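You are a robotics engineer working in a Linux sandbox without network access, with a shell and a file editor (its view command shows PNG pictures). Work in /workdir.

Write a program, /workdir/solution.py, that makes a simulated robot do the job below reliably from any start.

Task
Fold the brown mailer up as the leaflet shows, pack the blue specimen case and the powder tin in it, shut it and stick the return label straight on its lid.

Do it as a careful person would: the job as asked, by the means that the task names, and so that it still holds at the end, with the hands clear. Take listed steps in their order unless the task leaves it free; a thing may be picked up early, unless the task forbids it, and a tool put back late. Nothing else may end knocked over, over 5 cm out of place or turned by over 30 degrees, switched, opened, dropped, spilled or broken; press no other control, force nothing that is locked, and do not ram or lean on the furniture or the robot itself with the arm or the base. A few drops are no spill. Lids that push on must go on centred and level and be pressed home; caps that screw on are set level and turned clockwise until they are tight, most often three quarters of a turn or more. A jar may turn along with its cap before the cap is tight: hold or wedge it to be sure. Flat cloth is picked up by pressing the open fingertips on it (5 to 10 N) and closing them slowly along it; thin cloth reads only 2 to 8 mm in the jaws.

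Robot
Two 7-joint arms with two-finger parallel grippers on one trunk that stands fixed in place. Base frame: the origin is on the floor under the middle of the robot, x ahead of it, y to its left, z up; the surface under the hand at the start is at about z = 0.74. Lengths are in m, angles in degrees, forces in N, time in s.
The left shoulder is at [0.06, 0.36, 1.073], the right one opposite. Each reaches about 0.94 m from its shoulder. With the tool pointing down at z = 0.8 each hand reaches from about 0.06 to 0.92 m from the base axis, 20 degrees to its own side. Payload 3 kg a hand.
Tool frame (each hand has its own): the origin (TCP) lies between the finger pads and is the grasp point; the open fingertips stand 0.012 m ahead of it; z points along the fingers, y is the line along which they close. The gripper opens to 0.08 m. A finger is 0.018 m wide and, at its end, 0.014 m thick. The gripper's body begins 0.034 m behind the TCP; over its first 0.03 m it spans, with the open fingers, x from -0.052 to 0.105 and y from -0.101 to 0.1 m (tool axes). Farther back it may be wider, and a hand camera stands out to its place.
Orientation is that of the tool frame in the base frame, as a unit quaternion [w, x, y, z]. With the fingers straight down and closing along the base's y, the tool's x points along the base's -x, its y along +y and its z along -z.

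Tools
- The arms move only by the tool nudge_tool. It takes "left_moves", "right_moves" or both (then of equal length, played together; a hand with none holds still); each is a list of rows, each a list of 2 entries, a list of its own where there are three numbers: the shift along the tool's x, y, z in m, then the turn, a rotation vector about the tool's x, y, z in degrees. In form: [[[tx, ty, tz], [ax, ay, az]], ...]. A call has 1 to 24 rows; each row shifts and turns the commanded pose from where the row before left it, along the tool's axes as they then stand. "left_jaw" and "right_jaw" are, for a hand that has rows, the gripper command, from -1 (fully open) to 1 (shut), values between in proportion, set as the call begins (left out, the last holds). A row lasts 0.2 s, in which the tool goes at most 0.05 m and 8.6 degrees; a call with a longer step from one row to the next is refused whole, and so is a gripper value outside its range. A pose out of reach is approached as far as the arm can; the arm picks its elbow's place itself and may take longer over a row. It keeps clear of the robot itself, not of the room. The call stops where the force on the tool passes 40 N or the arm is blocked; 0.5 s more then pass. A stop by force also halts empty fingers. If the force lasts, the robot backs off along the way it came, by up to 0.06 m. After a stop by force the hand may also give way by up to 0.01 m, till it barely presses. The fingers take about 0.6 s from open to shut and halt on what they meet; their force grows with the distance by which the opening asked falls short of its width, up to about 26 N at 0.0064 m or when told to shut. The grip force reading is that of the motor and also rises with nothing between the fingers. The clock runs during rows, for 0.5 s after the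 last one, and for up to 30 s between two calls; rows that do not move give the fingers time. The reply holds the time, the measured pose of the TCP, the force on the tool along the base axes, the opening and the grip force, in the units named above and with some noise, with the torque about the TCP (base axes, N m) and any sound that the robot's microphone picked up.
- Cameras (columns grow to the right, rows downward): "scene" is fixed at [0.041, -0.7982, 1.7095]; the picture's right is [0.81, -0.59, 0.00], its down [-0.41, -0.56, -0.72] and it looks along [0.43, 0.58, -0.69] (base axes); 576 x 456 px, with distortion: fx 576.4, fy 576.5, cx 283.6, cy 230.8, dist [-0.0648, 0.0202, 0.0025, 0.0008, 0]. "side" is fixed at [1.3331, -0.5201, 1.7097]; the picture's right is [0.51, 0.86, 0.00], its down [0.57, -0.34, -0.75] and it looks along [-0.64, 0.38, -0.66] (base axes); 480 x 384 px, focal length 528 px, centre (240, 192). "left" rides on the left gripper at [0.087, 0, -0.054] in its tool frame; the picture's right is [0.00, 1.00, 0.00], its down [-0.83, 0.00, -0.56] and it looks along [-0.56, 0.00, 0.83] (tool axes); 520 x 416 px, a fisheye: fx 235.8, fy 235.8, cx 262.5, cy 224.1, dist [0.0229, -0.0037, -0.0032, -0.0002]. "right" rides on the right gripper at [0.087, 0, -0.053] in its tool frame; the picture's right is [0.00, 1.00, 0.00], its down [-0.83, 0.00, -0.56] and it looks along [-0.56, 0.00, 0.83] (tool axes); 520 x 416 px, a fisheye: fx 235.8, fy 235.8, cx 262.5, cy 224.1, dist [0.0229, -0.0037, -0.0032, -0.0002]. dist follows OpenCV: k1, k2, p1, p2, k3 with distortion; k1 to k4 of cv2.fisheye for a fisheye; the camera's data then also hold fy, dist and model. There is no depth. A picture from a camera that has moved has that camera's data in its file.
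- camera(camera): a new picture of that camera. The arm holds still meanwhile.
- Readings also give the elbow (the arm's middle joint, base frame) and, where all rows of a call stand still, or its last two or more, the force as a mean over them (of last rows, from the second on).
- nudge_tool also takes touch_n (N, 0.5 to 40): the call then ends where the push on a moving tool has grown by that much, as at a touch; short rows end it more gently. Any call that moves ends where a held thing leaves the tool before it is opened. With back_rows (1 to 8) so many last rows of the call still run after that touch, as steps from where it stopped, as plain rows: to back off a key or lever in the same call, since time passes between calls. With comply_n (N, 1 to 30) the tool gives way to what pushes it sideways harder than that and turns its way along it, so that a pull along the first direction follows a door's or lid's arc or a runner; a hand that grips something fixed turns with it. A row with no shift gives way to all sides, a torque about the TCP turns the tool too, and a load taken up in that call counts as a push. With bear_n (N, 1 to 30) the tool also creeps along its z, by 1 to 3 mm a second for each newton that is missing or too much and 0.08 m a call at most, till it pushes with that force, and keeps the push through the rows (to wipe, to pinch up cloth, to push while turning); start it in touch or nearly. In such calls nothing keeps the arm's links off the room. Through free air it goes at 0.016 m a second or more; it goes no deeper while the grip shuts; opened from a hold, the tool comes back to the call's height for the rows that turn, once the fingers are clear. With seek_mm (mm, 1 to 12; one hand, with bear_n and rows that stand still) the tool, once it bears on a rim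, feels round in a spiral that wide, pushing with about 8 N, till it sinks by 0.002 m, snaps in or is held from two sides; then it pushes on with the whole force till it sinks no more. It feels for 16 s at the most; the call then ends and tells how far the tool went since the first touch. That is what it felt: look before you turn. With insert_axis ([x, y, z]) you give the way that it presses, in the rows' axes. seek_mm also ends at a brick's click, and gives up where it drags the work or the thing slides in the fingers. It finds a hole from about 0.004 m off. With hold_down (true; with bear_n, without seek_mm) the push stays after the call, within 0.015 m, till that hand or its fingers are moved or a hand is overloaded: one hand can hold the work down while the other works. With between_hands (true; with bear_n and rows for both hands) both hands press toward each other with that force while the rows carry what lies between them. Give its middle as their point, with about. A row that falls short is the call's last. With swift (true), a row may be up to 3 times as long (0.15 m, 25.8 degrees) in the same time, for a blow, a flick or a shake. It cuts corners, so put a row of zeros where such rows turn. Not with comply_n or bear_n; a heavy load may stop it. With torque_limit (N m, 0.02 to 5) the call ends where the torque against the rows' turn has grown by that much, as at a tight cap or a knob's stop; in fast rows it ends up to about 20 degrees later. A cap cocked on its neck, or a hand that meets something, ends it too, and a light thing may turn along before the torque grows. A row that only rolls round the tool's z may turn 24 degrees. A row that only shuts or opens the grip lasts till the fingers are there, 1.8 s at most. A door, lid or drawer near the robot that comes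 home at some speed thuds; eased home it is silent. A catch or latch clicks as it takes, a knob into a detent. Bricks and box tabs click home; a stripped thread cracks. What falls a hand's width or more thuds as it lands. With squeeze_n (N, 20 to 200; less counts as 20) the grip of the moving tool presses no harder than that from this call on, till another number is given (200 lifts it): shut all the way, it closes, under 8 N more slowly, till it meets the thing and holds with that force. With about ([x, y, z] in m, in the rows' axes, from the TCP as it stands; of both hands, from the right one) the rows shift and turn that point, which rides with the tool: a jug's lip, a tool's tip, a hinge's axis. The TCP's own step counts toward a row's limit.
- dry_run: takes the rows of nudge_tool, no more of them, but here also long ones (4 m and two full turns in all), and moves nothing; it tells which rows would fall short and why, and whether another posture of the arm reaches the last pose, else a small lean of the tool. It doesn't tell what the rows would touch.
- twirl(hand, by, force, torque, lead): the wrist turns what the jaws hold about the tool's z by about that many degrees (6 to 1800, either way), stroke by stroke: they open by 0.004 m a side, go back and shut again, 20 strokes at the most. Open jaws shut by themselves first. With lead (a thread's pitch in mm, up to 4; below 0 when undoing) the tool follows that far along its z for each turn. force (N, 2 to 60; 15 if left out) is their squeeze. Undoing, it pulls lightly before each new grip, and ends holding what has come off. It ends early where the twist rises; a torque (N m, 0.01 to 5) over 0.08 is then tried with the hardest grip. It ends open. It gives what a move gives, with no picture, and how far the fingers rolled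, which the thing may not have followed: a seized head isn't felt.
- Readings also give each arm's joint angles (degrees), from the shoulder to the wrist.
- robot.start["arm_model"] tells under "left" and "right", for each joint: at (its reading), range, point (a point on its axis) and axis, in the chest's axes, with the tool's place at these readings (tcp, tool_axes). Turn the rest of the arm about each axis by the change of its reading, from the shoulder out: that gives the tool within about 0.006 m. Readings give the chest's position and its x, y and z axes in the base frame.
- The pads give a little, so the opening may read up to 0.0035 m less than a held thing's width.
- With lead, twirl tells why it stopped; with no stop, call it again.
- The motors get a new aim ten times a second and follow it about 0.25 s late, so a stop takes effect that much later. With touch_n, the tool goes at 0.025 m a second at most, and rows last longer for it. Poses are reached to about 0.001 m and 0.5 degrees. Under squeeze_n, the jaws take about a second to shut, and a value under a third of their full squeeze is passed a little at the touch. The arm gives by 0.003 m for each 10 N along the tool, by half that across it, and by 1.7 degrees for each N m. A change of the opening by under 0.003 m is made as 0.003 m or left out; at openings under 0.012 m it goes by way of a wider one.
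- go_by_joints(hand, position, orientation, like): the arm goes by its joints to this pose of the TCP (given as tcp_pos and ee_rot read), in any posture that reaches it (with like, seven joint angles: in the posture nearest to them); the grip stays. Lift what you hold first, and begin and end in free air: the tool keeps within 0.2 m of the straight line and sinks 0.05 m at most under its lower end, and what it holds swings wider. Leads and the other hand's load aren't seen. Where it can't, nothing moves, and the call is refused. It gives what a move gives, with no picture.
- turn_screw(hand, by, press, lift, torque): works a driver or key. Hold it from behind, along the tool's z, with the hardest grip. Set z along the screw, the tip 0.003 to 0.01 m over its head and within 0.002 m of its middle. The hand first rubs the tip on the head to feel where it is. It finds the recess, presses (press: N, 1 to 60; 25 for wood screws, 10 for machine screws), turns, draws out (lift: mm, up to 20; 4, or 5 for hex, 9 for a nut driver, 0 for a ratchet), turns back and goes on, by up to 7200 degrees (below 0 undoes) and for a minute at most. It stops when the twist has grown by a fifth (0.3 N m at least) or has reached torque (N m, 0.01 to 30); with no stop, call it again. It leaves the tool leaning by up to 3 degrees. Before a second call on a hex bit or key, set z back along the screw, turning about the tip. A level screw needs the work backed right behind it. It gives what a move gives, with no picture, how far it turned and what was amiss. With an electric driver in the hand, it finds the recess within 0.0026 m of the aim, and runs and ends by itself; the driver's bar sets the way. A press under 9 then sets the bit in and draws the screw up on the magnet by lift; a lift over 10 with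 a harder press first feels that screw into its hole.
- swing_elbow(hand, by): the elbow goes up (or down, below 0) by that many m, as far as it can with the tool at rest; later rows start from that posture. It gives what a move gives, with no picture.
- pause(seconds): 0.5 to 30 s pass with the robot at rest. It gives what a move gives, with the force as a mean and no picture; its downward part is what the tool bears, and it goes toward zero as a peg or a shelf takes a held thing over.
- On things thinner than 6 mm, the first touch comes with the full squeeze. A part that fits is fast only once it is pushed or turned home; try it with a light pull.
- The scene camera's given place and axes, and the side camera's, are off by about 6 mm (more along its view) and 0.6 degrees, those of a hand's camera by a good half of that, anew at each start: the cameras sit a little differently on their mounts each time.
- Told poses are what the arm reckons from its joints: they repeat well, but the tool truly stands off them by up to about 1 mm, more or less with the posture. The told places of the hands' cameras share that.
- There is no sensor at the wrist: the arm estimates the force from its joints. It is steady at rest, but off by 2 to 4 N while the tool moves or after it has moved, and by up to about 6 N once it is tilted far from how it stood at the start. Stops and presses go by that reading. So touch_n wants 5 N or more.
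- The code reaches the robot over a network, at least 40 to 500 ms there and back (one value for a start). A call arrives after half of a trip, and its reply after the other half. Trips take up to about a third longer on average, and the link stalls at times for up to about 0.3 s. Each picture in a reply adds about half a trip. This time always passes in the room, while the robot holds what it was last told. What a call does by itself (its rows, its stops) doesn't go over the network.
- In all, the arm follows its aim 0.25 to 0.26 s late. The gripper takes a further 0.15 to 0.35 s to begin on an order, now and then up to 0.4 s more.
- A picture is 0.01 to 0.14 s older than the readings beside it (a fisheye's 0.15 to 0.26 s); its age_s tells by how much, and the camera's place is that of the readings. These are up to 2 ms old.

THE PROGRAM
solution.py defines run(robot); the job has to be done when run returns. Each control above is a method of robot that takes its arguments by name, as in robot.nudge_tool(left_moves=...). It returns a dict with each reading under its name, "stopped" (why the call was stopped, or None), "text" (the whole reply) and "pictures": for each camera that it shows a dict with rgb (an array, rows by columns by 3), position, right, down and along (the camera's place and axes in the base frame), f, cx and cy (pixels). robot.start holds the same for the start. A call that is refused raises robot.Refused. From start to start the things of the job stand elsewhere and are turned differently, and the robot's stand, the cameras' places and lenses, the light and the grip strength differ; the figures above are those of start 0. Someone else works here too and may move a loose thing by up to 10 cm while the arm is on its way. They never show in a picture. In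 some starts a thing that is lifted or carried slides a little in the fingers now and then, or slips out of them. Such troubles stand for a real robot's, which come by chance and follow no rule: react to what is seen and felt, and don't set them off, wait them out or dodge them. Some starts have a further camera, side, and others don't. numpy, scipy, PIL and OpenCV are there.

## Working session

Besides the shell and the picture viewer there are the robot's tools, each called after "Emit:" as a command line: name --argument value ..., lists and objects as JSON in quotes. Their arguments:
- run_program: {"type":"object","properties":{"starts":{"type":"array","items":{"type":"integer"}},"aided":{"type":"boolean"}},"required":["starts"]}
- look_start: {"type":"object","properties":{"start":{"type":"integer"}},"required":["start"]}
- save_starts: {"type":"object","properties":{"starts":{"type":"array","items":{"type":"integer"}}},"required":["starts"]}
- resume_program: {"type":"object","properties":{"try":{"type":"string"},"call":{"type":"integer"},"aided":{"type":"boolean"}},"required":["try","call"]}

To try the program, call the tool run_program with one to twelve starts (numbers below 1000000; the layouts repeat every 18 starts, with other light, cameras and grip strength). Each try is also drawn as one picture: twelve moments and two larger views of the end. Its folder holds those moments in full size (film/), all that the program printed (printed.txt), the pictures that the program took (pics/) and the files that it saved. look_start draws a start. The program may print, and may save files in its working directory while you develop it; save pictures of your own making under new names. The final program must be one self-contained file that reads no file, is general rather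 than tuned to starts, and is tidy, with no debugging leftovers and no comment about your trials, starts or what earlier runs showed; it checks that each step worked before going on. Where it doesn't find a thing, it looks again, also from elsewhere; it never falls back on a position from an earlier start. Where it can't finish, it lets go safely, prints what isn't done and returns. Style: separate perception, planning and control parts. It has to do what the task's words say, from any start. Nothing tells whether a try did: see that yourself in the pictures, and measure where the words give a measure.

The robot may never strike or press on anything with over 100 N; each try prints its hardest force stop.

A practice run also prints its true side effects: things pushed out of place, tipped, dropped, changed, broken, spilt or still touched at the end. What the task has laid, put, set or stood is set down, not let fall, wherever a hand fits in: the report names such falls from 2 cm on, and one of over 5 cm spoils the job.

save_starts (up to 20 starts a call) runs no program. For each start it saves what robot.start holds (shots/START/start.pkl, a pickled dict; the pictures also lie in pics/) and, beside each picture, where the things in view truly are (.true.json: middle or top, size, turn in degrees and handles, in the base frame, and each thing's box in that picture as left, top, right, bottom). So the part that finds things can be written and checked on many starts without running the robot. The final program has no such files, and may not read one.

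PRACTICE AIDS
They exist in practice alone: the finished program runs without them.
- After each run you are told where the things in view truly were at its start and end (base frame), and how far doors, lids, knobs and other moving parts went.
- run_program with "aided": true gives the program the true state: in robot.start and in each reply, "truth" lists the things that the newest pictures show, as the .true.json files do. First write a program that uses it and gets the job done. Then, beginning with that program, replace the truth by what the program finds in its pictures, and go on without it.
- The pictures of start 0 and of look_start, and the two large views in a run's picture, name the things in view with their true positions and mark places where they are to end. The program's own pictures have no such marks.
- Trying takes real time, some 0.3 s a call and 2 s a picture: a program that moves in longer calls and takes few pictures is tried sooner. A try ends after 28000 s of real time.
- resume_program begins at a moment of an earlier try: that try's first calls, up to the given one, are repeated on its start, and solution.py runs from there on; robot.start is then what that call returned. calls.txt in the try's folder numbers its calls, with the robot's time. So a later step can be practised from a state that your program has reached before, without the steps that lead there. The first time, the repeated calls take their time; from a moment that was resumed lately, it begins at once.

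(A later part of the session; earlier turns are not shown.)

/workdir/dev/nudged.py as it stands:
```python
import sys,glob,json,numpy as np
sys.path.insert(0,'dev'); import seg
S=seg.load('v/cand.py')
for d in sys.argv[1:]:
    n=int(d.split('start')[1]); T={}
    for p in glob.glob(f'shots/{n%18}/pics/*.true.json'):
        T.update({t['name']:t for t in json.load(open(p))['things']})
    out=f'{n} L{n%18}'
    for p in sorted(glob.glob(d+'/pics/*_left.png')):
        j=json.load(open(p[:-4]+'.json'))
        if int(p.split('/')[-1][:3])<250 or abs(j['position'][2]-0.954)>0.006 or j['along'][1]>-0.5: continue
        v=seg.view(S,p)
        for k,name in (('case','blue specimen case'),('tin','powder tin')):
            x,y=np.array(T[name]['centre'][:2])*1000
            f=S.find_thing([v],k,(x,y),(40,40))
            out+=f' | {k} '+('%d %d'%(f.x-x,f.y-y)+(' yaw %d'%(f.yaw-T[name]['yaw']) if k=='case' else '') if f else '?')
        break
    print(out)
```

View /workdir/v/a.png

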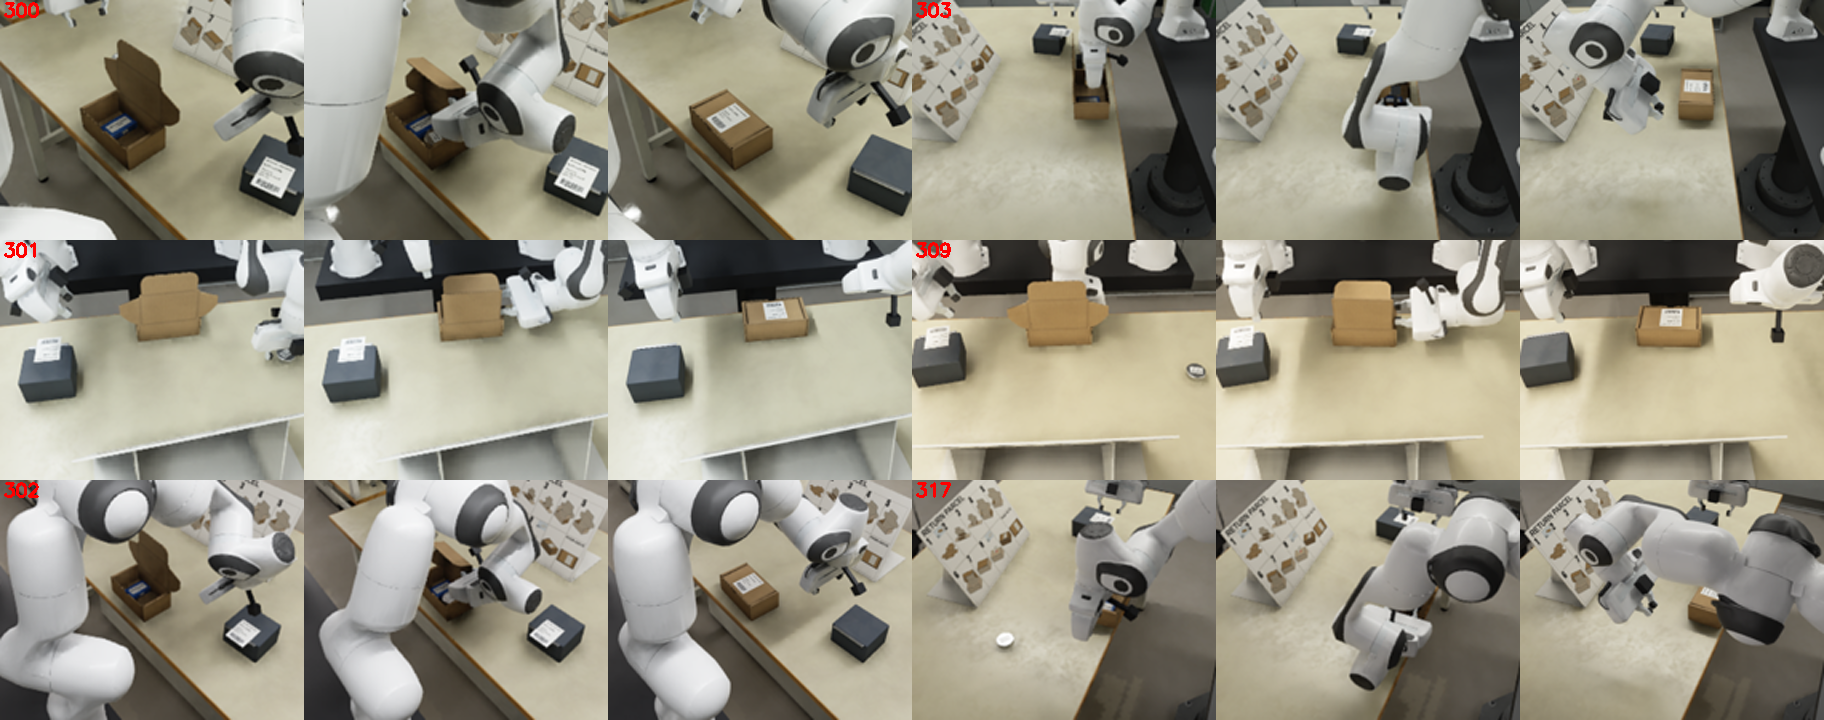

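Emit:
run_program --starts '[304,305,306,307,308,310]'

```text
start 304: the program ran to its end; ended at 968 s after 524 calls; force stops 0; side effects: none; picture: runs/068_start304/film.png
truly, at the start (base frame, m): brown mailer middle [0.481, -0.01, 0.741], turned -66.0 degrees; blue specimen case middle [0.486, 0.364, 0.749], turned -113.0 degrees; brown mailer inside top [0.485, -0.008, 0.743], turned -66.0 degrees; powder tin middle [0.634, 0.398, 0.749], turned -109.0 degrees; return label middle [0.529, -0.293, 0.816], turned -94.0 degrees; label feeder middle [0.572, -0.295, 0.777], turned -94.0 degrees; brown mailer right inner wall middle [0.557, -0.182, 0.741], turned to -0.0 degrees (shut 90.0, open 0.0); brown mailer right wall top middle [0.543, -0.151, 0.741], turned to -0.0 degrees (shut 90.0, open 0.0); brown mailer right outer wall middle [0.529, -0.119, 0.741], turned to -0.0 degrees (shut 90.0, open 0.0); brown mailer right back ear middle [0.599, -0.075, 0.741], turned to 0.0 degrees (shut 90.0, open 0.0); brown mailer right front ear middle [0.45, -0.141, 0.741], turned to -0.0 degrees (shut 90.0, open 0.0); brown mailer right lid wing middle [0.672, -0.035, 0.741], turned to 0.0 degrees (shut 90.0, open 0.0); brown mailer back wall middle [0.557, 0.024, 0.741], turned to -0.0 degrees (shut 90.0, open 0.0); brown mailer left lid wing middle [0.591, 0.148, 0.741], turned to 0.0 degrees (shut 90.0, open 0.0); brown mailer front wall middle [0.405, -0.043, 0.741], turned to 0.0 degrees (shut 90.0, open 0.0); brown mailer left back ear middle [0.512, 0.122, 0.741], turned to 0.0 degrees (shut 90.0, open 0.0)
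truly, at the end (base frame, m): brown mailer middle [0.456, 0.054, 0.741], turned -92.0 degrees; blue specimen case middle [0.467, 0.081, 0.752], turned -1.0 degrees; brown mailer inside top [0.46, 0.054, 0.743], turned -92.0 degrees; powder tin middle [0.459, 0.028, 0.752], turned -110.0 degrees; return label middle [0.455, 0.056, 0.804], turned -92.0 degrees; label feeder middle [0.572, -0.295, 0.777], turned -94.0 degrees; brown mailer left wall top middle [0.459, 0.139, 0.804], turned to 94.2 degrees (shut 90.0, open 0.0); brown mailer right wall top middle [0.453, -0.031, 0.804], turned to 93.6 degrees (shut 90.0, open 0.0); brown mailer left back ear middle [0.487, 0.138, 0.771], turned to 89.5 degrees (shut 90.0, open 0.0); brown mailer left outer wall middle [0.459, 0.143, 0.773], turned to 89.6 degrees (shut 90.0, open 0.0); brown mailer right outer wall middle [0.453, -0.034, 0.773], turned to 89.6 degrees (shut 90.0, open 0.0); brown mailer left inner wall middle [0.459, 0.136, 0.773], turned to 85.1 degrees (shut 90.0, open 0.0); brown mailer right inner wall middle [0.453, -0.027, 0.773], turned to 85.7 degrees (shut 90.0, open 0.0); brown mailer left lid wing middle [0.46, 0.128, 0.779], turned to 98.8 degrees (shut 90.0, open 0.0); brown mailer left front ear middle [0.43, 0.14, 0.772], turned to 89.4 degrees (shut 90.0, open 0.0); brown mailer lid middle [0.456, 0.054, 0.802], turned to 91.5 degrees (shut 90.0, open 0.0)
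truly, parts that move: brown mailer right inner wall turns from 90 (shut) to 0 (open) degrees: -0 at the start, -0 to 108.8 on the way, 85.7 at the end; brown mailer right wall top turns from 90 (shut) to 0 (open) degrees: -0 at the start, -0 to 99 on the way, 93.6 at the end; brown mailer right outer wall turns from 90 (shut) to 0 (open) degrees: -0 at the start, -3 to 90.5 on the way, 89.6 at the end; brown mailer right back ear turns from 90 (shut) to 0 (open) degrees: 0 at the start, 0 to 159.1 on the way, 89.5 at the end; brown mailer right front ear turns from 90 (shut) to 0 (open) degrees: -0 at the start, -2.9 to 152.3 on the way, 89.4 at the end; brown mailer right lid wing turns from 90 (shut) to 0 (open) degrees: 0 at the start, 0 to 172 on the way, 103.3 at the end; brown mailer back wall turns from 90 (shut) to 0 (open) degrees: -0 at the start, -0 to 130.7 on the way, 91.2 at the end; brown mailer left lid wing turns from 90 (shut) to 0 (open) degrees: 0 at the start, -0.1 to 172 on the way, 98.8 at the end
The mailer is folded, packed, shut and labelled.

start 305: the program ran to its end; ended at 872 s after 532 calls; force stops 1, the hardest at 40 N; side effects: none; picture: runs/068_start305/film.png
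truly, at the start (base frame, m): brown mailer middle [0.496, 0.005, 0.741], turned -95.0 degrees; blue specimen case middle [0.503, 0.294, 0.749], turned -82.0 degrees; brown mailer inside top [0.5, 0.005, 0.743], turned -95.0 degrees; powder tin middle [0.635, 0.308, 0.749], turned -122.0 degrees; return label middle [0.543, -0.346, 0.816], turned -73.0 degrees; brown mailer left inner wall middle [0.511, 0.193, 0.741], turned to -0.0 degrees (shut 90.0, open 0.0); brown mailer left wall top middle [0.508, 0.16, 0.741], turned to -0.0 degrees (shut 90.0, open 0.0); brown mailer right wall top middle [0.484, -0.149, 0.741], turned to -0.0 degrees (shut 90.0, open 0.0); brown mailer right outer wall middle [0.486, -0.114, 0.741], turned to -0.0 degrees (shut 90.0, open 0.0); brown mailer right inner wall middle [0.481, -0.183, 0.741], turned to -0.0 degrees (shut 90.0, open 0.0); brown mailer right back ear middle [0.569, -0.108, 0.741], turned to 0.0 degrees (shut 90.0, open 0.0); brown mailer left outer wall middle [0.506, 0.125, 0.741], turned to -0.0 degrees (shut 90.0, open 0.0); brown mailer left back ear middle [0.586, 0.106, 0.741], turned to 0.0 degrees (shut 90.0, open 0.0); brown mailer right front ear middle [0.406, -0.095, 0.741], turned to -0.0 degrees (shut 90.0, open 0.0); label feeder middle [0.584, -0.334, 0.777], turned -73.0 degrees; brown mailer right lid wing middle [0.652, -0.108, 0.741], turned to 0.0 degrees (shut 90.0, open 0.0)
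truly, at the end (base frame, m): brown mailer middle [0.461, -0.011, 0.741], turned -95.0 degrees; brown mailer inside top [0.465, -0.012, 0.743], turned -95.0 degrees; return label middle [0.461, -0.009, 0.804], turned -95.0 degrees; label feeder middle [0.584, -0.334, 0.777], turned -73.0 degrees; brown mailer left wall top middle [0.468, 0.074, 0.804], turned to 93.5 degrees (shut 90.0, open 0.0); brown mailer right wall top middle [0.454, -0.096, 0.804], turned to 91.0 degrees (shut 90.0, open 0.0); brown mailer left back ear middle [0.496, 0.071, 0.771], turned to 89.5 degrees (shut 90.0, open 0.0); brown mailer left outer wall middle [0.468, 0.077, 0.773], turned to 89.6 degrees (shut 90.0, open 0.0); brown mailer right back ear middle [0.483, -0.098, 0.771], turned to 89.5 degrees (shut 90.0, open 0.0); brown mailer left inner wall middle [0.468, 0.07, 0.773], turned to 85.9 degrees (shut 90.0, open 0.0); brown mailer left lid wing middle [0.469, 0.062, 0.779], turned to 98.2 degrees (shut 90.0, open 0.0); brown mailer right outer wall middle [0.454, -0.099, 0.773], turned to 89.6 degrees (shut 90.0, open 0.0); brown mailer right inner wall middle [0.455, -0.092, 0.774], turned to 88.4 degrees (shut 90.0, open 0.0); brown mailer left front ear middle [0.439, 0.076, 0.772], turned to 89.4 degrees (shut 90.0, open 0.0); brown mailer right lid wing middle [0.457, -0.083, 0.78], turned to 103.3 degrees (shut 90.0, open 0.0); brown mailer right front ear middle [0.425, -0.094, 0.772], turned to 89.4 degrees (shut 90.0, open 0.0)
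truly, parts that move: brown mailer left inner wall turns from 90 (shut) to 0 (open) degrees: -0 at the start, -0 to 110 on the way, 85.9 at the end; brown mailer left wall top turns from 90 (shut) to 0 (open) degrees: -0 at the start, -0.4 to 99.4 on the way, 93.5 at the end; brown mailer right wall top turns from 90 (shut) to 0 (open) degrees: -0 at the start, -0 to 97.7 on the way, 91 at the end; brown mailer right outer wall turns from 90 (shut) to 0 (open) degrees: -0 at the start, -3.2 to 90.4 on the way, 89.6 at the end; brown mailer right inner wall turns from 90 (shut) to 0 (open) degrees: -0 at the start, -0 to 109.7 on the way, 88.4 at the end; brown mailer right back ear turns from 90 (shut) to 0 (open) degrees: 0 at the start, 0 to 155.4 on the way, 89.5 at the end; brown mailer left outer wall turns from 90 (shut) to 0 (open) degrees: -0 at the start, -2.9 to 90.4 on the way, 89.6 at the end; brown mailer left back ear turns from 90 (shut) to 0 (open) degrees: 0 at the start, -2.5 to 154.9 on the way, 89.5 at the end
The mailer is folded, packed, shut and labelled.

start 306: the program ran to its end; ended at 976 s after 522 calls; force stops 0; side effects: none; picture: runs/068_start306/film.png
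truly, at the start (base frame, m): brown mailer middle [0.535, -0.007, 0.741], turned -93.0 degrees; blue specimen case middle [0.519, 0.277, 0.749], turned -102.0 degrees; brown mailer inside top [0.539, -0.007, 0.743], turned -93.0 degrees; powder tin middle [0.634, 0.325, 0.749], turned -96.0 degrees; return label middle [0.531, -0.348, 0.816], turned -86.0 degrees; brown mailer left inner wall middle [0.545, 0.181, 0.741], turned to -0.0 degrees (shut 90.0, open 0.0); brown mailer right inner wall middle [0.524, -0.196, 0.741], turned to -0.0 degrees (shut 90.0, open 0.0); brown mailer left wall top middle [0.543, 0.147, 0.741], turned to -0.0 degrees (shut 90.0, open 0.0); brown mailer right wall top middle [0.526, -0.162, 0.741], turned to -0.0 degrees (shut 90.0, open 0.0); brown mailer right outer wall middle [0.528, -0.127, 0.741], turned to -0.0 degrees (shut 90.0, open 0.0); brown mailer left front ear middle [0.459, 0.105, 0.741], turned to -0.0 degrees (shut 90.0, open 0.0); label feeder middle [0.574, -0.346, 0.777], turned -86.0 degrees; brown mailer right front ear middle [0.447, -0.11, 0.741], turned to -0.0 degrees (shut 90.0, open 0.0); brown mailer left outer wall middle [0.542, 0.113, 0.741], turned to -0.0 degrees (shut 90.0, open 0.0); brown mailer right back ear middle [0.61, -0.119, 0.741], turned to 0.0 degrees (shut 90.0, open 0.0); brown mailer left back ear middle [0.622, 0.096, 0.741], turned to 0.0 degrees (shut 90.0, open 0.0)
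truly, at the end (base frame, m): brown mailer middle [0.458, -0.021, 0.741], turned -96.0 degrees; blue specimen case middle [0.463, 0.006, 0.752], turned -5.0 degrees; brown mailer inside top [0.462, -0.022, 0.743], turned -96.0 degrees; return label middle [0.459, -0.018, 0.804], turned -96.0 degrees; label feeder middle [0.574, -0.346, 0.777], turned -86.0 degrees; brown mailer left wall top middle [0.467, 0.064, 0.804], turned to 94.6 degrees (shut 90.0, open 0.0); brown mailer right wall top middle [0.45, -0.106, 0.804], turned to 90.7 degrees (shut 90.0, open 0.0); brown mailer left back ear middle [0.495, 0.061, 0.771], turned to 89.5 degrees (shut 90.0, open 0.0); brown mailer left outer wall middle [0.467, 0.067, 0.773], turned to 89.6 degrees (shut 90.0, open 0.0); brown mailer right back ear middle [0.478, -0.109, 0.771], turned to 89.5 degrees (shut 90.0, open 0.0); brown mailer left inner wall middle [0.466, 0.06, 0.773], turned to 84.7 degrees (shut 90.0, open 0.0); brown mailer right outer wall middle [0.449, -0.109, 0.773], turned to 89.6 degrees (shut 90.0, open 0.0); brown mailer left front ear middle [0.437, 0.066, 0.772], turned to 89.4 degrees (shut 90.0, open 0.0); brown mailer right inner wall middle [0.45, -0.102, 0.774], turned to 88.7 degrees (shut 90.0, open 0.0); brown mailer right lid wing middle [0.453, -0.093, 0.78], turned to 103.3 degrees (shut 90.0, open 0.0); brown mailer right front ear middle [0.421, -0.103, 0.772], turned to 89.4 degrees (shut 90.0, open 0.0)
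truly, parts that move: brown mailer left inner wall turns from 90 (shut) to 0 (open) degrees: -0 at the start, -0 to 108.4 on the way, 84.7 at the end; brown mailer right inner wall turns from 90 (shut) to 0 (open) degrees: -0 at the start, -0 to 108.7 on the way, 88.7 at the end; brown mailer left wall top turns from 90 (shut) to 0 (open) degrees: -0 at the start, -0.4 to 98.7 on the way, 94.6 at the end; brown mailer right wall top turns from 90 (shut) to 0 (open) degrees: -0 at the start, -0 to 97.1 on the way, 90.7 at the end; brown mailer right outer wall turns from 90 (shut) to 0 (open) degrees: -0 at the start, -3.2 to 90.4 on the way, 89.6 at the end; brown mailer left front ear turns from 90 (shut) to 0 (open) degrees: -0 at the start, -4.1 to 150.3 on the way, 89.4 at the end; brown mailer right front ear turns from 90 (shut) to 0 (open) degrees: -0 at the start, -4.1 to 151.1 on the way, 89.4 at the end; brown mailer left outer wall turns from 90 (shut) to 0 (open) degrees: -0 at the start, -2.8 to 90.4 on the way, 89.6 at the end
The mailer is folded, packed, shut and labelled.

start 307: the program ran to its end; ended at 920 s after 549 calls; force stops 0; side effects: none; picture: runs/068_start307/film.png
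truly, at the start (base frame, m): brown mailer middle [0.562, -0.078, 0.741], turned -59.0 degrees; blue specimen case middle [0.58, 0.231, 0.749], turned -116.0 degrees; brown mailer inside top [0.565, -0.076, 0.743], turned -59.0 degrees; powder tin middle [0.715, 0.282, 0.749], turned -90.0 degrees; return label middle [0.619, -0.363, 0.816], turned -76.0 degrees; label feeder middle [0.661, -0.352, 0.777], turned -76.0 degrees; brown mailer right inner wall middle [0.658, -0.24, 0.741], turned to -0.0 degrees (shut 90.0, open 0.0); brown mailer right wall top middle [0.641, -0.211, 0.741], turned to -0.0 degrees (shut 90.0, open 0.0); brown mailer right outer wall middle [0.623, -0.181, 0.741], turned to -0.0 degrees (shut 90.0, open 0.0); brown mailer right front ear middle [0.547, -0.212, 0.741], turned to -0.0 degrees (shut 90.0, open 0.0); brown mailer right back ear middle [0.687, -0.128, 0.741], turned to 0.0 degrees (shut 90.0, open 0.0); brown mailer right lid wing middle [0.754, -0.079, 0.741], turned to 0.0 degrees (shut 90.0, open 0.0); brown mailer front wall middle [0.491, -0.12, 0.741], turned to 0.0 degrees (shut 90.0, open 0.0); brown mailer back wall middle [0.633, -0.035, 0.741], turned to -0.0 degrees (shut 90.0, open 0.0); brown mailer lid middle [0.703, 0.007, 0.741], turned to -0.0 degrees (shut 90.0, open 0.0); brown mailer left lid wing middle [0.651, 0.092, 0.741], turned to 0.0 degrees (shut 90.0, open 0.0)
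truly, at the end (base frame, m): brown mailer middle [0.477, -0.05, 0.741], turned -92.0 degrees; blue specimen case middle [0.481, -0.022, 0.752], turned -2.0 degrees; brown mailer inside top [0.481, -0.05, 0.743], turned -92.0 degrees; powder tin middle [0.48, -0.076, 0.752], turned -92.0 degrees; return label middle [0.475, -0.048, 0.804], turned -92.0 degrees; label feeder middle [0.661, -0.352, 0.777], turned -76.0 degrees; brown mailer left wall top middle [0.48, 0.035, 0.804], turned to 93.9 degrees (shut 90.0, open 0.0); brown mailer right wall top middle [0.473, -0.135, 0.804], turned to 90.6 degrees (shut 90.0, open 0.0); brown mailer left back ear middle [0.508, 0.034, 0.771], turned to 89.5 degrees (shut 90.0, open 0.0); brown mailer right back ear middle [0.502, -0.136, 0.771], turned to 89.5 degrees (shut 90.0, open 0.0); brown mailer left outer wall middle [0.48, 0.039, 0.773], turned to 89.6 degrees (shut 90.0, open 0.0); brown mailer right outer wall middle [0.473, -0.138, 0.773], turned to 89.6 degrees (shut 90.0, open 0.0); brown mailer left inner wall middle [0.48, 0.032, 0.773], turned to 85.4 degrees (shut 90.0, open 0.0); brown mailer left lid wing middle [0.481, 0.024, 0.779], turned to 98.3 degrees (shut 90.0, open 0.0); brown mailer right inner wall middle [0.474, -0.131, 0.774], turned to 88.8 degrees (shut 90.0, open 0.0); brown mailer right lid wing middle [0.475, -0.121, 0.78], turned to 103.3 degrees (shut 90.0, open 0.0)
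truly, parts that move: brown mailer right inner wall turns from 90 (shut) to 0 (open) degrees: -0 at the start, -0 to 108.7 on the way, 88.8 at the end; brown mailer right wall top turns from 90 (shut) to 0 (open) degrees: -0 at the start, -0 to 98.7 on the way, 90.6 at the end; brown mailer right outer wall turns from 90 (shut) to 0 (open) degrees: -0 at the start, -3.7 to 90.4 on the way, 89.6 at the end; brown mailer right front ear turns from 90 (shut) to 0 (open) degrees: -0 at the start, -2.9 to 151 on the way, 89.4 at the end; brown mailer right back ear turns from 90 (shut) to 0 (open) degrees: 0 at the start, 0 to 156.1 on the way, 89.5 at the end; brown mailer right lid wing turns from 90 (shut) to 0 (open) degrees: 0 at the start, 0 to 172 on the way, 103.3 at the end; brown mailer front wall turns from 90 (shut) to 0 (open) degrees: 0 at the start, -48.1 to 136.9 on the way, 89.3 at the end; brown mailer back wall turns from 90 (shut) to 0 (open) degrees: -0 at the start, -0 to 130.3 on the way, 91.1 at the end
Trouble: the case is not where it seemed to be.
The mailer is folded, packed, shut and labelled.

start 308: the program ran to its end; ended at 1048 s after 556 calls; force stops 2, the hardest at 40 N; side effects: none; picture: runs/068_start308/film.png
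truly, at the start (base frame, m): brown mailer middle [0.579, 0.091, 0.742], turned -131.0 degrees; blue specimen case middle [0.536, 0.357, 0.749], turned -88.0 degrees; brown mailer inside top [0.582, 0.089, 0.743], turned -131.0 degrees; powder tin middle [0.662, 0.394, 0.749], turned -84.0 degrees; return label middle [0.563, -0.264, 0.816], turned -92.0 degrees; brown mailer right inner wall middle [0.456, -0.052, 0.742], turned to 0.0 degrees (shut 90.0, open 0.0); brown mailer right wall top middle [0.478, -0.026, 0.742], turned to 0.0 degrees (shut 90.0, open 0.0); brown mailer right back ear middle [0.571, -0.043, 0.742], turned to -0.0 degrees (shut 90.0, open 0.0); brown mailer right outer wall middle [0.501, 0.0, 0.742], turned to -0.0 degrees (shut 90.0, open 0.0); brown mailer right lid wing middle [0.638, -0.092, 0.742], turned to 0.0 degrees (shut 90.0, open 0.0); label feeder middle [0.606, -0.266, 0.777], turned -92.0 degrees; brown mailer right front ear middle [0.447, 0.063, 0.742], turned to -0.0 degrees (shut 90.0, open 0.0); brown mailer back wall middle [0.642, 0.037, 0.742], turned to -0.0 degrees (shut 90.0, open 0.0); brown mailer left front ear middle [0.587, 0.226, 0.742], turned to -0.0 degrees (shut 90.0, open 0.0); brown mailer lid middle [0.704, -0.016, 0.742], turned to 0.0 degrees (shut 90.0, open 0.0); brown mailer front wall middle [0.516, 0.145, 0.742], turned to -0.0 degrees (shut 90.0, open 0.0)
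truly, at the end (base frame, m): brown mailer middle [0.46, 0.073, 0.741], turned -93.0 degrees; brown mailer inside top [0.464, 0.072, 0.743], turned -93.0 degrees; return label middle [0.457, 0.074, 0.804], turned -93.0 degrees; label feeder middle [0.605, -0.266, 0.777], turned -92.0 degrees; brown mailer left wall top middle [0.465, 0.158, 0.804], turned to 94.7 degrees (shut 90.0, open 0.0); brown mailer right wall top middle [0.455, -0.012, 0.804], turned to 90.4 degrees (shut 90.0, open 0.0); brown mailer left back ear middle [0.493, 0.156, 0.771], turned to 89.5 degrees (shut 90.0, open 0.0); brown mailer right back ear middle [0.483, -0.014, 0.771], turned to 89.5 degrees (shut 90.0, open 0.0); brown mailer left outer wall middle [0.465, 0.161, 0.773], turned to 89.6 degrees (shut 90.0, open 0.0); brown mailer right outer wall middle [0.455, -0.016, 0.773], turned to 89.6 degrees (shut 90.0, open 0.0); brown mailer left inner wall middle [0.465, 0.154, 0.773], turned to 84.6 degrees (shut 90.0, open 0.0); brown mailer left lid wing middle [0.466, 0.146, 0.779], turned to 99.1 degrees (shut 90.0, open 0.0); brown mailer right inner wall middle [0.455, -0.009, 0.774], turned to 88.9 degrees (shut 90.0, open 0.0); brown mailer right lid wing middle [0.457, 0.001, 0.78], turned to 103.3 degrees (shut 90.0, open 0.0); brown mailer left front ear middle [0.436, 0.159, 0.772], turned to 89.4 degrees (shut 90.0, open 0.0); brown mailer right front ear middle [0.426, -0.011, 0.772], turned to 89.4 degrees (shut 90.0, open 0.0)
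truly, parts that move: brown mailer right inner wall turns from 90 (shut) to 0 (open) degrees: 0 at the start, 0 to 109.6 on the way, 88.9 at the end; brown mailer right wall top turns from 90 (shut) to 0 (open) degrees: 0 at the start, -0.1 to 99.4 on the way, 90.4 at the end; brown mailer right back ear turns from 90 (shut) to 0 (open) degrees: -0 at the start, -0 to 156.9 on the way, 89.5 at the end; brown mailer right outer wall turns from 90 (shut) to 0 (open) degrees: -0 at the start, -3.3 to 90.4 on the way, 89.6 at the end; brown mailer right lid wing turns from 90 (shut) to 0 (open) degrees: 0 at the start, 0 to 172 on the way, 103.3 at the end; brown mailer right front ear turns from 90 (shut) to 0 (open) degrees: -0 at the start, -3.8 to 152.6 on the way, 89.4 at the end; brown mailer back wall turns from 90 (shut) to 0 (open) degrees: -0 at the start, -0 to 130.7 on the way, 91.1 at the end; brown mailer left front ear turns from 90 (shut) to 0 (open) degrees: -0 at the start, -3.8 to 151.2 on the way, 89.4 at the end
The mailer is folded, packed, shut and labelled.

start 310: the program ran to its end; ended at 903 s after 521 calls; force stops 0; side effects: none; picture: runs/068_start310/film.png
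truly, at the start (base frame, m): brown mailer middle [0.583, -0.022, 0.741], turned -88.0 degrees; blue specimen case middle [0.539, 0.28, 0.749], turned -106.0 degrees; brown mailer inside top [0.587, -0.022, 0.743], turned -88.0 degrees; powder tin middle [0.678, 0.24, 0.749], turned -88.0 degrees; return label middle [0.605, -0.377, 0.816], turned -83.0 degrees; label feeder middle [0.647, -0.372, 0.777], turned -83.0 degrees; brown mailer right inner wall middle [0.589, -0.211, 0.741], turned to -0.0 degrees (shut 90.0, open 0.0); brown mailer right wall top middle [0.588, -0.177, 0.741], turned to -0.0 degrees (shut 90.0, open 0.0); brown mailer left inner wall middle [0.576, 0.167, 0.741], turned to -0.0 degrees (shut 90.0, open 0.0); brown mailer right outer wall middle [0.587, -0.142, 0.741], turned to -0.0 degrees (shut 90.0, open 0.0); brown mailer left wall top middle [0.578, 0.133, 0.741], turned to -0.0 degrees (shut 90.0, open 0.0); brown mailer right back ear middle [0.668, -0.127, 0.741], turned to 0.0 degrees (shut 90.0, open 0.0); brown mailer left outer wall middle [0.579, 0.098, 0.741], turned to -0.0 degrees (shut 90.0, open 0.0); brown mailer right front ear middle [0.505, -0.132, 0.741], turned to -0.0 degrees (shut 90.0, open 0.0); brown mailer left front ear middle [0.498, 0.083, 0.741], turned to -0.0 degrees (shut 90.0, open 0.0); brown mailer left back ear middle [0.661, 0.088, 0.741], turned to 0.0 degrees (shut 90.0, open 0.0)
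truly, at the end (base frame, m): brown mailer middle [0.467, -0.029, 0.741], turned -92.0 degrees; blue specimen case middle [0.471, -0.003, 0.752], turned -2.0 degrees; brown mailer inside top [0.471, -0.029, 0.743], turned -92.0 degrees; powder tin middle [0.468, -0.058, 0.752], turned -91.0 degrees; return label middle [0.464, -0.029, 0.804], turned -93.0 degrees; label feeder middle [0.647, -0.372, 0.777], turned -83.0 degrees; brown mailer right wall top middle [0.463, -0.114, 0.804], turned to 90.7 degrees (shut 90.0, open 0.0); brown mailer left wall top middle [0.47, 0.056, 0.804], turned to 94.0 degrees (shut 90.0, open 0.0); brown mailer right back ear middle [0.491, -0.116, 0.771], turned to 89.5 degrees (shut 90.0, open 0.0); brown mailer left back ear middle [0.498, 0.055, 0.771], turned to 89.5 degrees (shut 90.0, open 0.0); brown mailer left outer wall middle [0.47, 0.059, 0.773], turned to 89.6 degrees (shut 90.0, open 0.0); brown mailer right outer wall middle [0.463, -0.118, 0.773], turned to 89.6 degrees (shut 90.0, open 0.0); brown mailer right inner wall middle [0.463, -0.111, 0.774], turned to 88.7 degrees (shut 90.0, open 0.0); brown mailer left inner wall middle [0.47, 0.052, 0.773], turned to 85.3 degrees (shut 90.0, open 0.0); brown mailer left lid wing middle [0.471, 0.044, 0.779], turned to 98.4 degrees (shut 90.0, open 0.0); brown mailer right lid wing middle [0.465, -0.101, 0.78], turned to 103.3 degrees (shut 90.0, open 0.0)
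truly, parts that move: brown mailer right inner wall turns from 90 (shut) to 0 (open) degrees: -0 at the start, -0 to 109.8 on the way, 88.7 at the end; brown mailer right wall top turns from 90 (shut) to 0 (open) degrees: -0 at the start, -0 to 98.8 on the way, 90.7 at the end; brown mailer left inner wall turns from 90 (shut) to 0 (open) degrees: -0 at the start, -0 to 110.4 on the way, 85.3 at the end; brown mailer right outer wall turns from 90 (shut) to 0 (open) degrees: -0 at the start, -3.7 to 90.4 on the way, 89.6 at the end; brown mailer left wall top turns from 90 (shut) to 0 (open) degrees: -0 at the start, -0.4 to 99.1 on the way, 94 at the end; brown mailer right back ear turns from 90 (shut) to 0 (open) degrees: 0 at the start, 0 to 155.6 on the way, 89.5 at the end; brown mailer left outer wall turns from 90 (shut) to 0 (open) degrees: -0 at the start, -3.5 to 90.4 on the way, 89.6 at the end; brown mailer right front ear turns from 90 (shut) to 0 (open) degrees: -0 at the start, -2.4 to 148.6 on the way, 89.4 at the end
The mailer is folded, packed, shut and labelled.
```

```bash
cd /workdir; for d in runs/068_*; do echo == $d; cat $d/printed.txt; ls $d/pics | tail -14 | tr '\n' ' '; echo; ls $d/pics/*.png | wc -l; done; python3 dev/nudged.py runs/068_start*; head -c 1500 runs/068_start308/calls.txt; grep -n -i "stop" runs/068_start30[58]/calls.txt | cut -c1-260 | grep -i force | head
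```

```text
== runs/068_start304
The mailer is folded, packed, shut and labelled.
427_left.json 427_left.png 432_right.json 432_right.png 437_right.json 437_right.png 446_left.json 446_left.png 453_left.json 453_left.png 468_right.json 468_right.png 578_right.json 578_right.png 
46
== runs/068_start305
The mailer is folded, packed, shut and labelled.
435_left.json 435_left.png 440_right.json 440_right.png 444_right.json 444_right.png 453_left.json 453_left.png 461_left.json 461_left.png 475_right.json 475_right.png 585_right.json 585_right.png 
47
== runs/068_start306
The mailer is folded, packed, shut and labelled.
426_left.json 426_left.png 431_right.json 431_right.png 435_right.json 435_right.png 445_left.json 445_left.png 452_left.json 452_left.png 467_right.json 467_right.png 576_right.json 576_right.png 
46
== runs/068_start307
Trouble: the case is not where it seemed to be.
The mailer is folded, packed, shut and labelled.
452_left.json 452_left.png 457_right.json 457_right.png 461_right.json 461_right.png 471_left.json 471_left.png 479_left.json 479_left.png 494_right.json 494_right.png 603_right.json 603_right.png 
50
== runs/068_start308
The mailer is folded, packed, shut and labelled.
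461_left.json 461_left.png 466_right.json 466_right.png 470_right.json 470_right.png 480_left.json 480_left.png 487_left.json 487_left.png 502_right.json 502_right.png 611_right.json 611_right.png 
49
== runs/068_start310
The mailer is folded, packed, shut and labelled.
424_left.json 424_left.png 429_right.json 429_right.png 434_right.json 434_right.png 443_left.json 443_left.png 450_left.json 450_left.png 465_right.json 465_right.png 574_right.json 574_right.png 
46
304 L16 | case 2 2 yaw 0 | tin -4 -2
305 L17 | case -3 -2 yaw 0 | tin -4 -3
306 L0 | case -3 1 yaw 0 | tin -3 1
307 L1 | case -3 4 yaw -1 | tin -7 0
308 L2 | case 3 10 yaw 1 | tin 2 8
310 L4 | case -1 0 yaw -1 | tin -4 -1
1 1.2 s pause
2 1.6 s camera
3 3.0 s pause
4 3.3 s camera
5 6.8 s go_by_joints
6 9.1 s go_by_joints
7 10.4 s pause
8 10.7 s camera
9 16.1 s go_by_joints
10 17.4 s pause
11 17.7 s camera
12 19.9 s go_by_joints
13 21.2 s pause
14 21.6 s camera
15 24.0 s go_by_joints
16 25.2 s pause
17 25.5 s camera
18 30.6 s go_by_joints
19 31.9 s pause
20 32.1 s camera
21 37.6 s go_by_joints
22 38.9 s pause
23 39.1 s camera
24 41.6 s go_by_joints
25 42.9 s pause
26 43.2 s camera
27 45.4 s go_by_joints
28 46.6 s pause
29 46.9 s camera
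30 51.4 s nudge_tool
31 52.5 s go_by_joints
32 54.1 s nudge_tool
33 55.4 s pause
34 55.7 s camera
35 58.0 s nudge_tool
36 59.4 s nudge_tool
37 61.3 s nudge_tool
38 62.4 s nudge_tool
39 63.9 s nudge_tool
40 65.2 s nudge_tool
41 67.4 s nudge_tool
42 68.7 s go_by_joints
43 70.2 s nudge_tool
44 71.5 s pause
45 71.8 s camera
46 75.1 s nudge_tool
47 76.5 s nudge_tool
48 78.4 s nudge_tool
49 79.4 s nudge_tool
50 84.4 s nudge_tool
51 85.7 s nudge_tool
52 86.7 s nudge_tool
53 89.5 s nudge_tool
54 92.2 s go_by_joints
55 93.8 s nudge_tool
56 95.0 s pause
57 95.4 s camera
58 98.1 s nudge_tool
59 99.5 s nudge_tool
60 101.4 s nudge_tool
61 102.5 s nudge_tool
62 103.7 s nudge_tool
63 105.9 s nudge_tool
64 107.8 s nudge_tool
65 109.4 s go_by_joints
66 111.1 s nudge_tool
67 112.3 s pause
68 112.6 s camera
69 114.7 s nudge_tool
70 116.0 s nudge_tool
71 117.8 s nudge_tool
72 118.8 s nudge_tool
73 120.8 s nudge_tool
74 122.2 s nudge_tool
75 123.1 s nudge_tool
76 125.2 s nudge_tool
77
```

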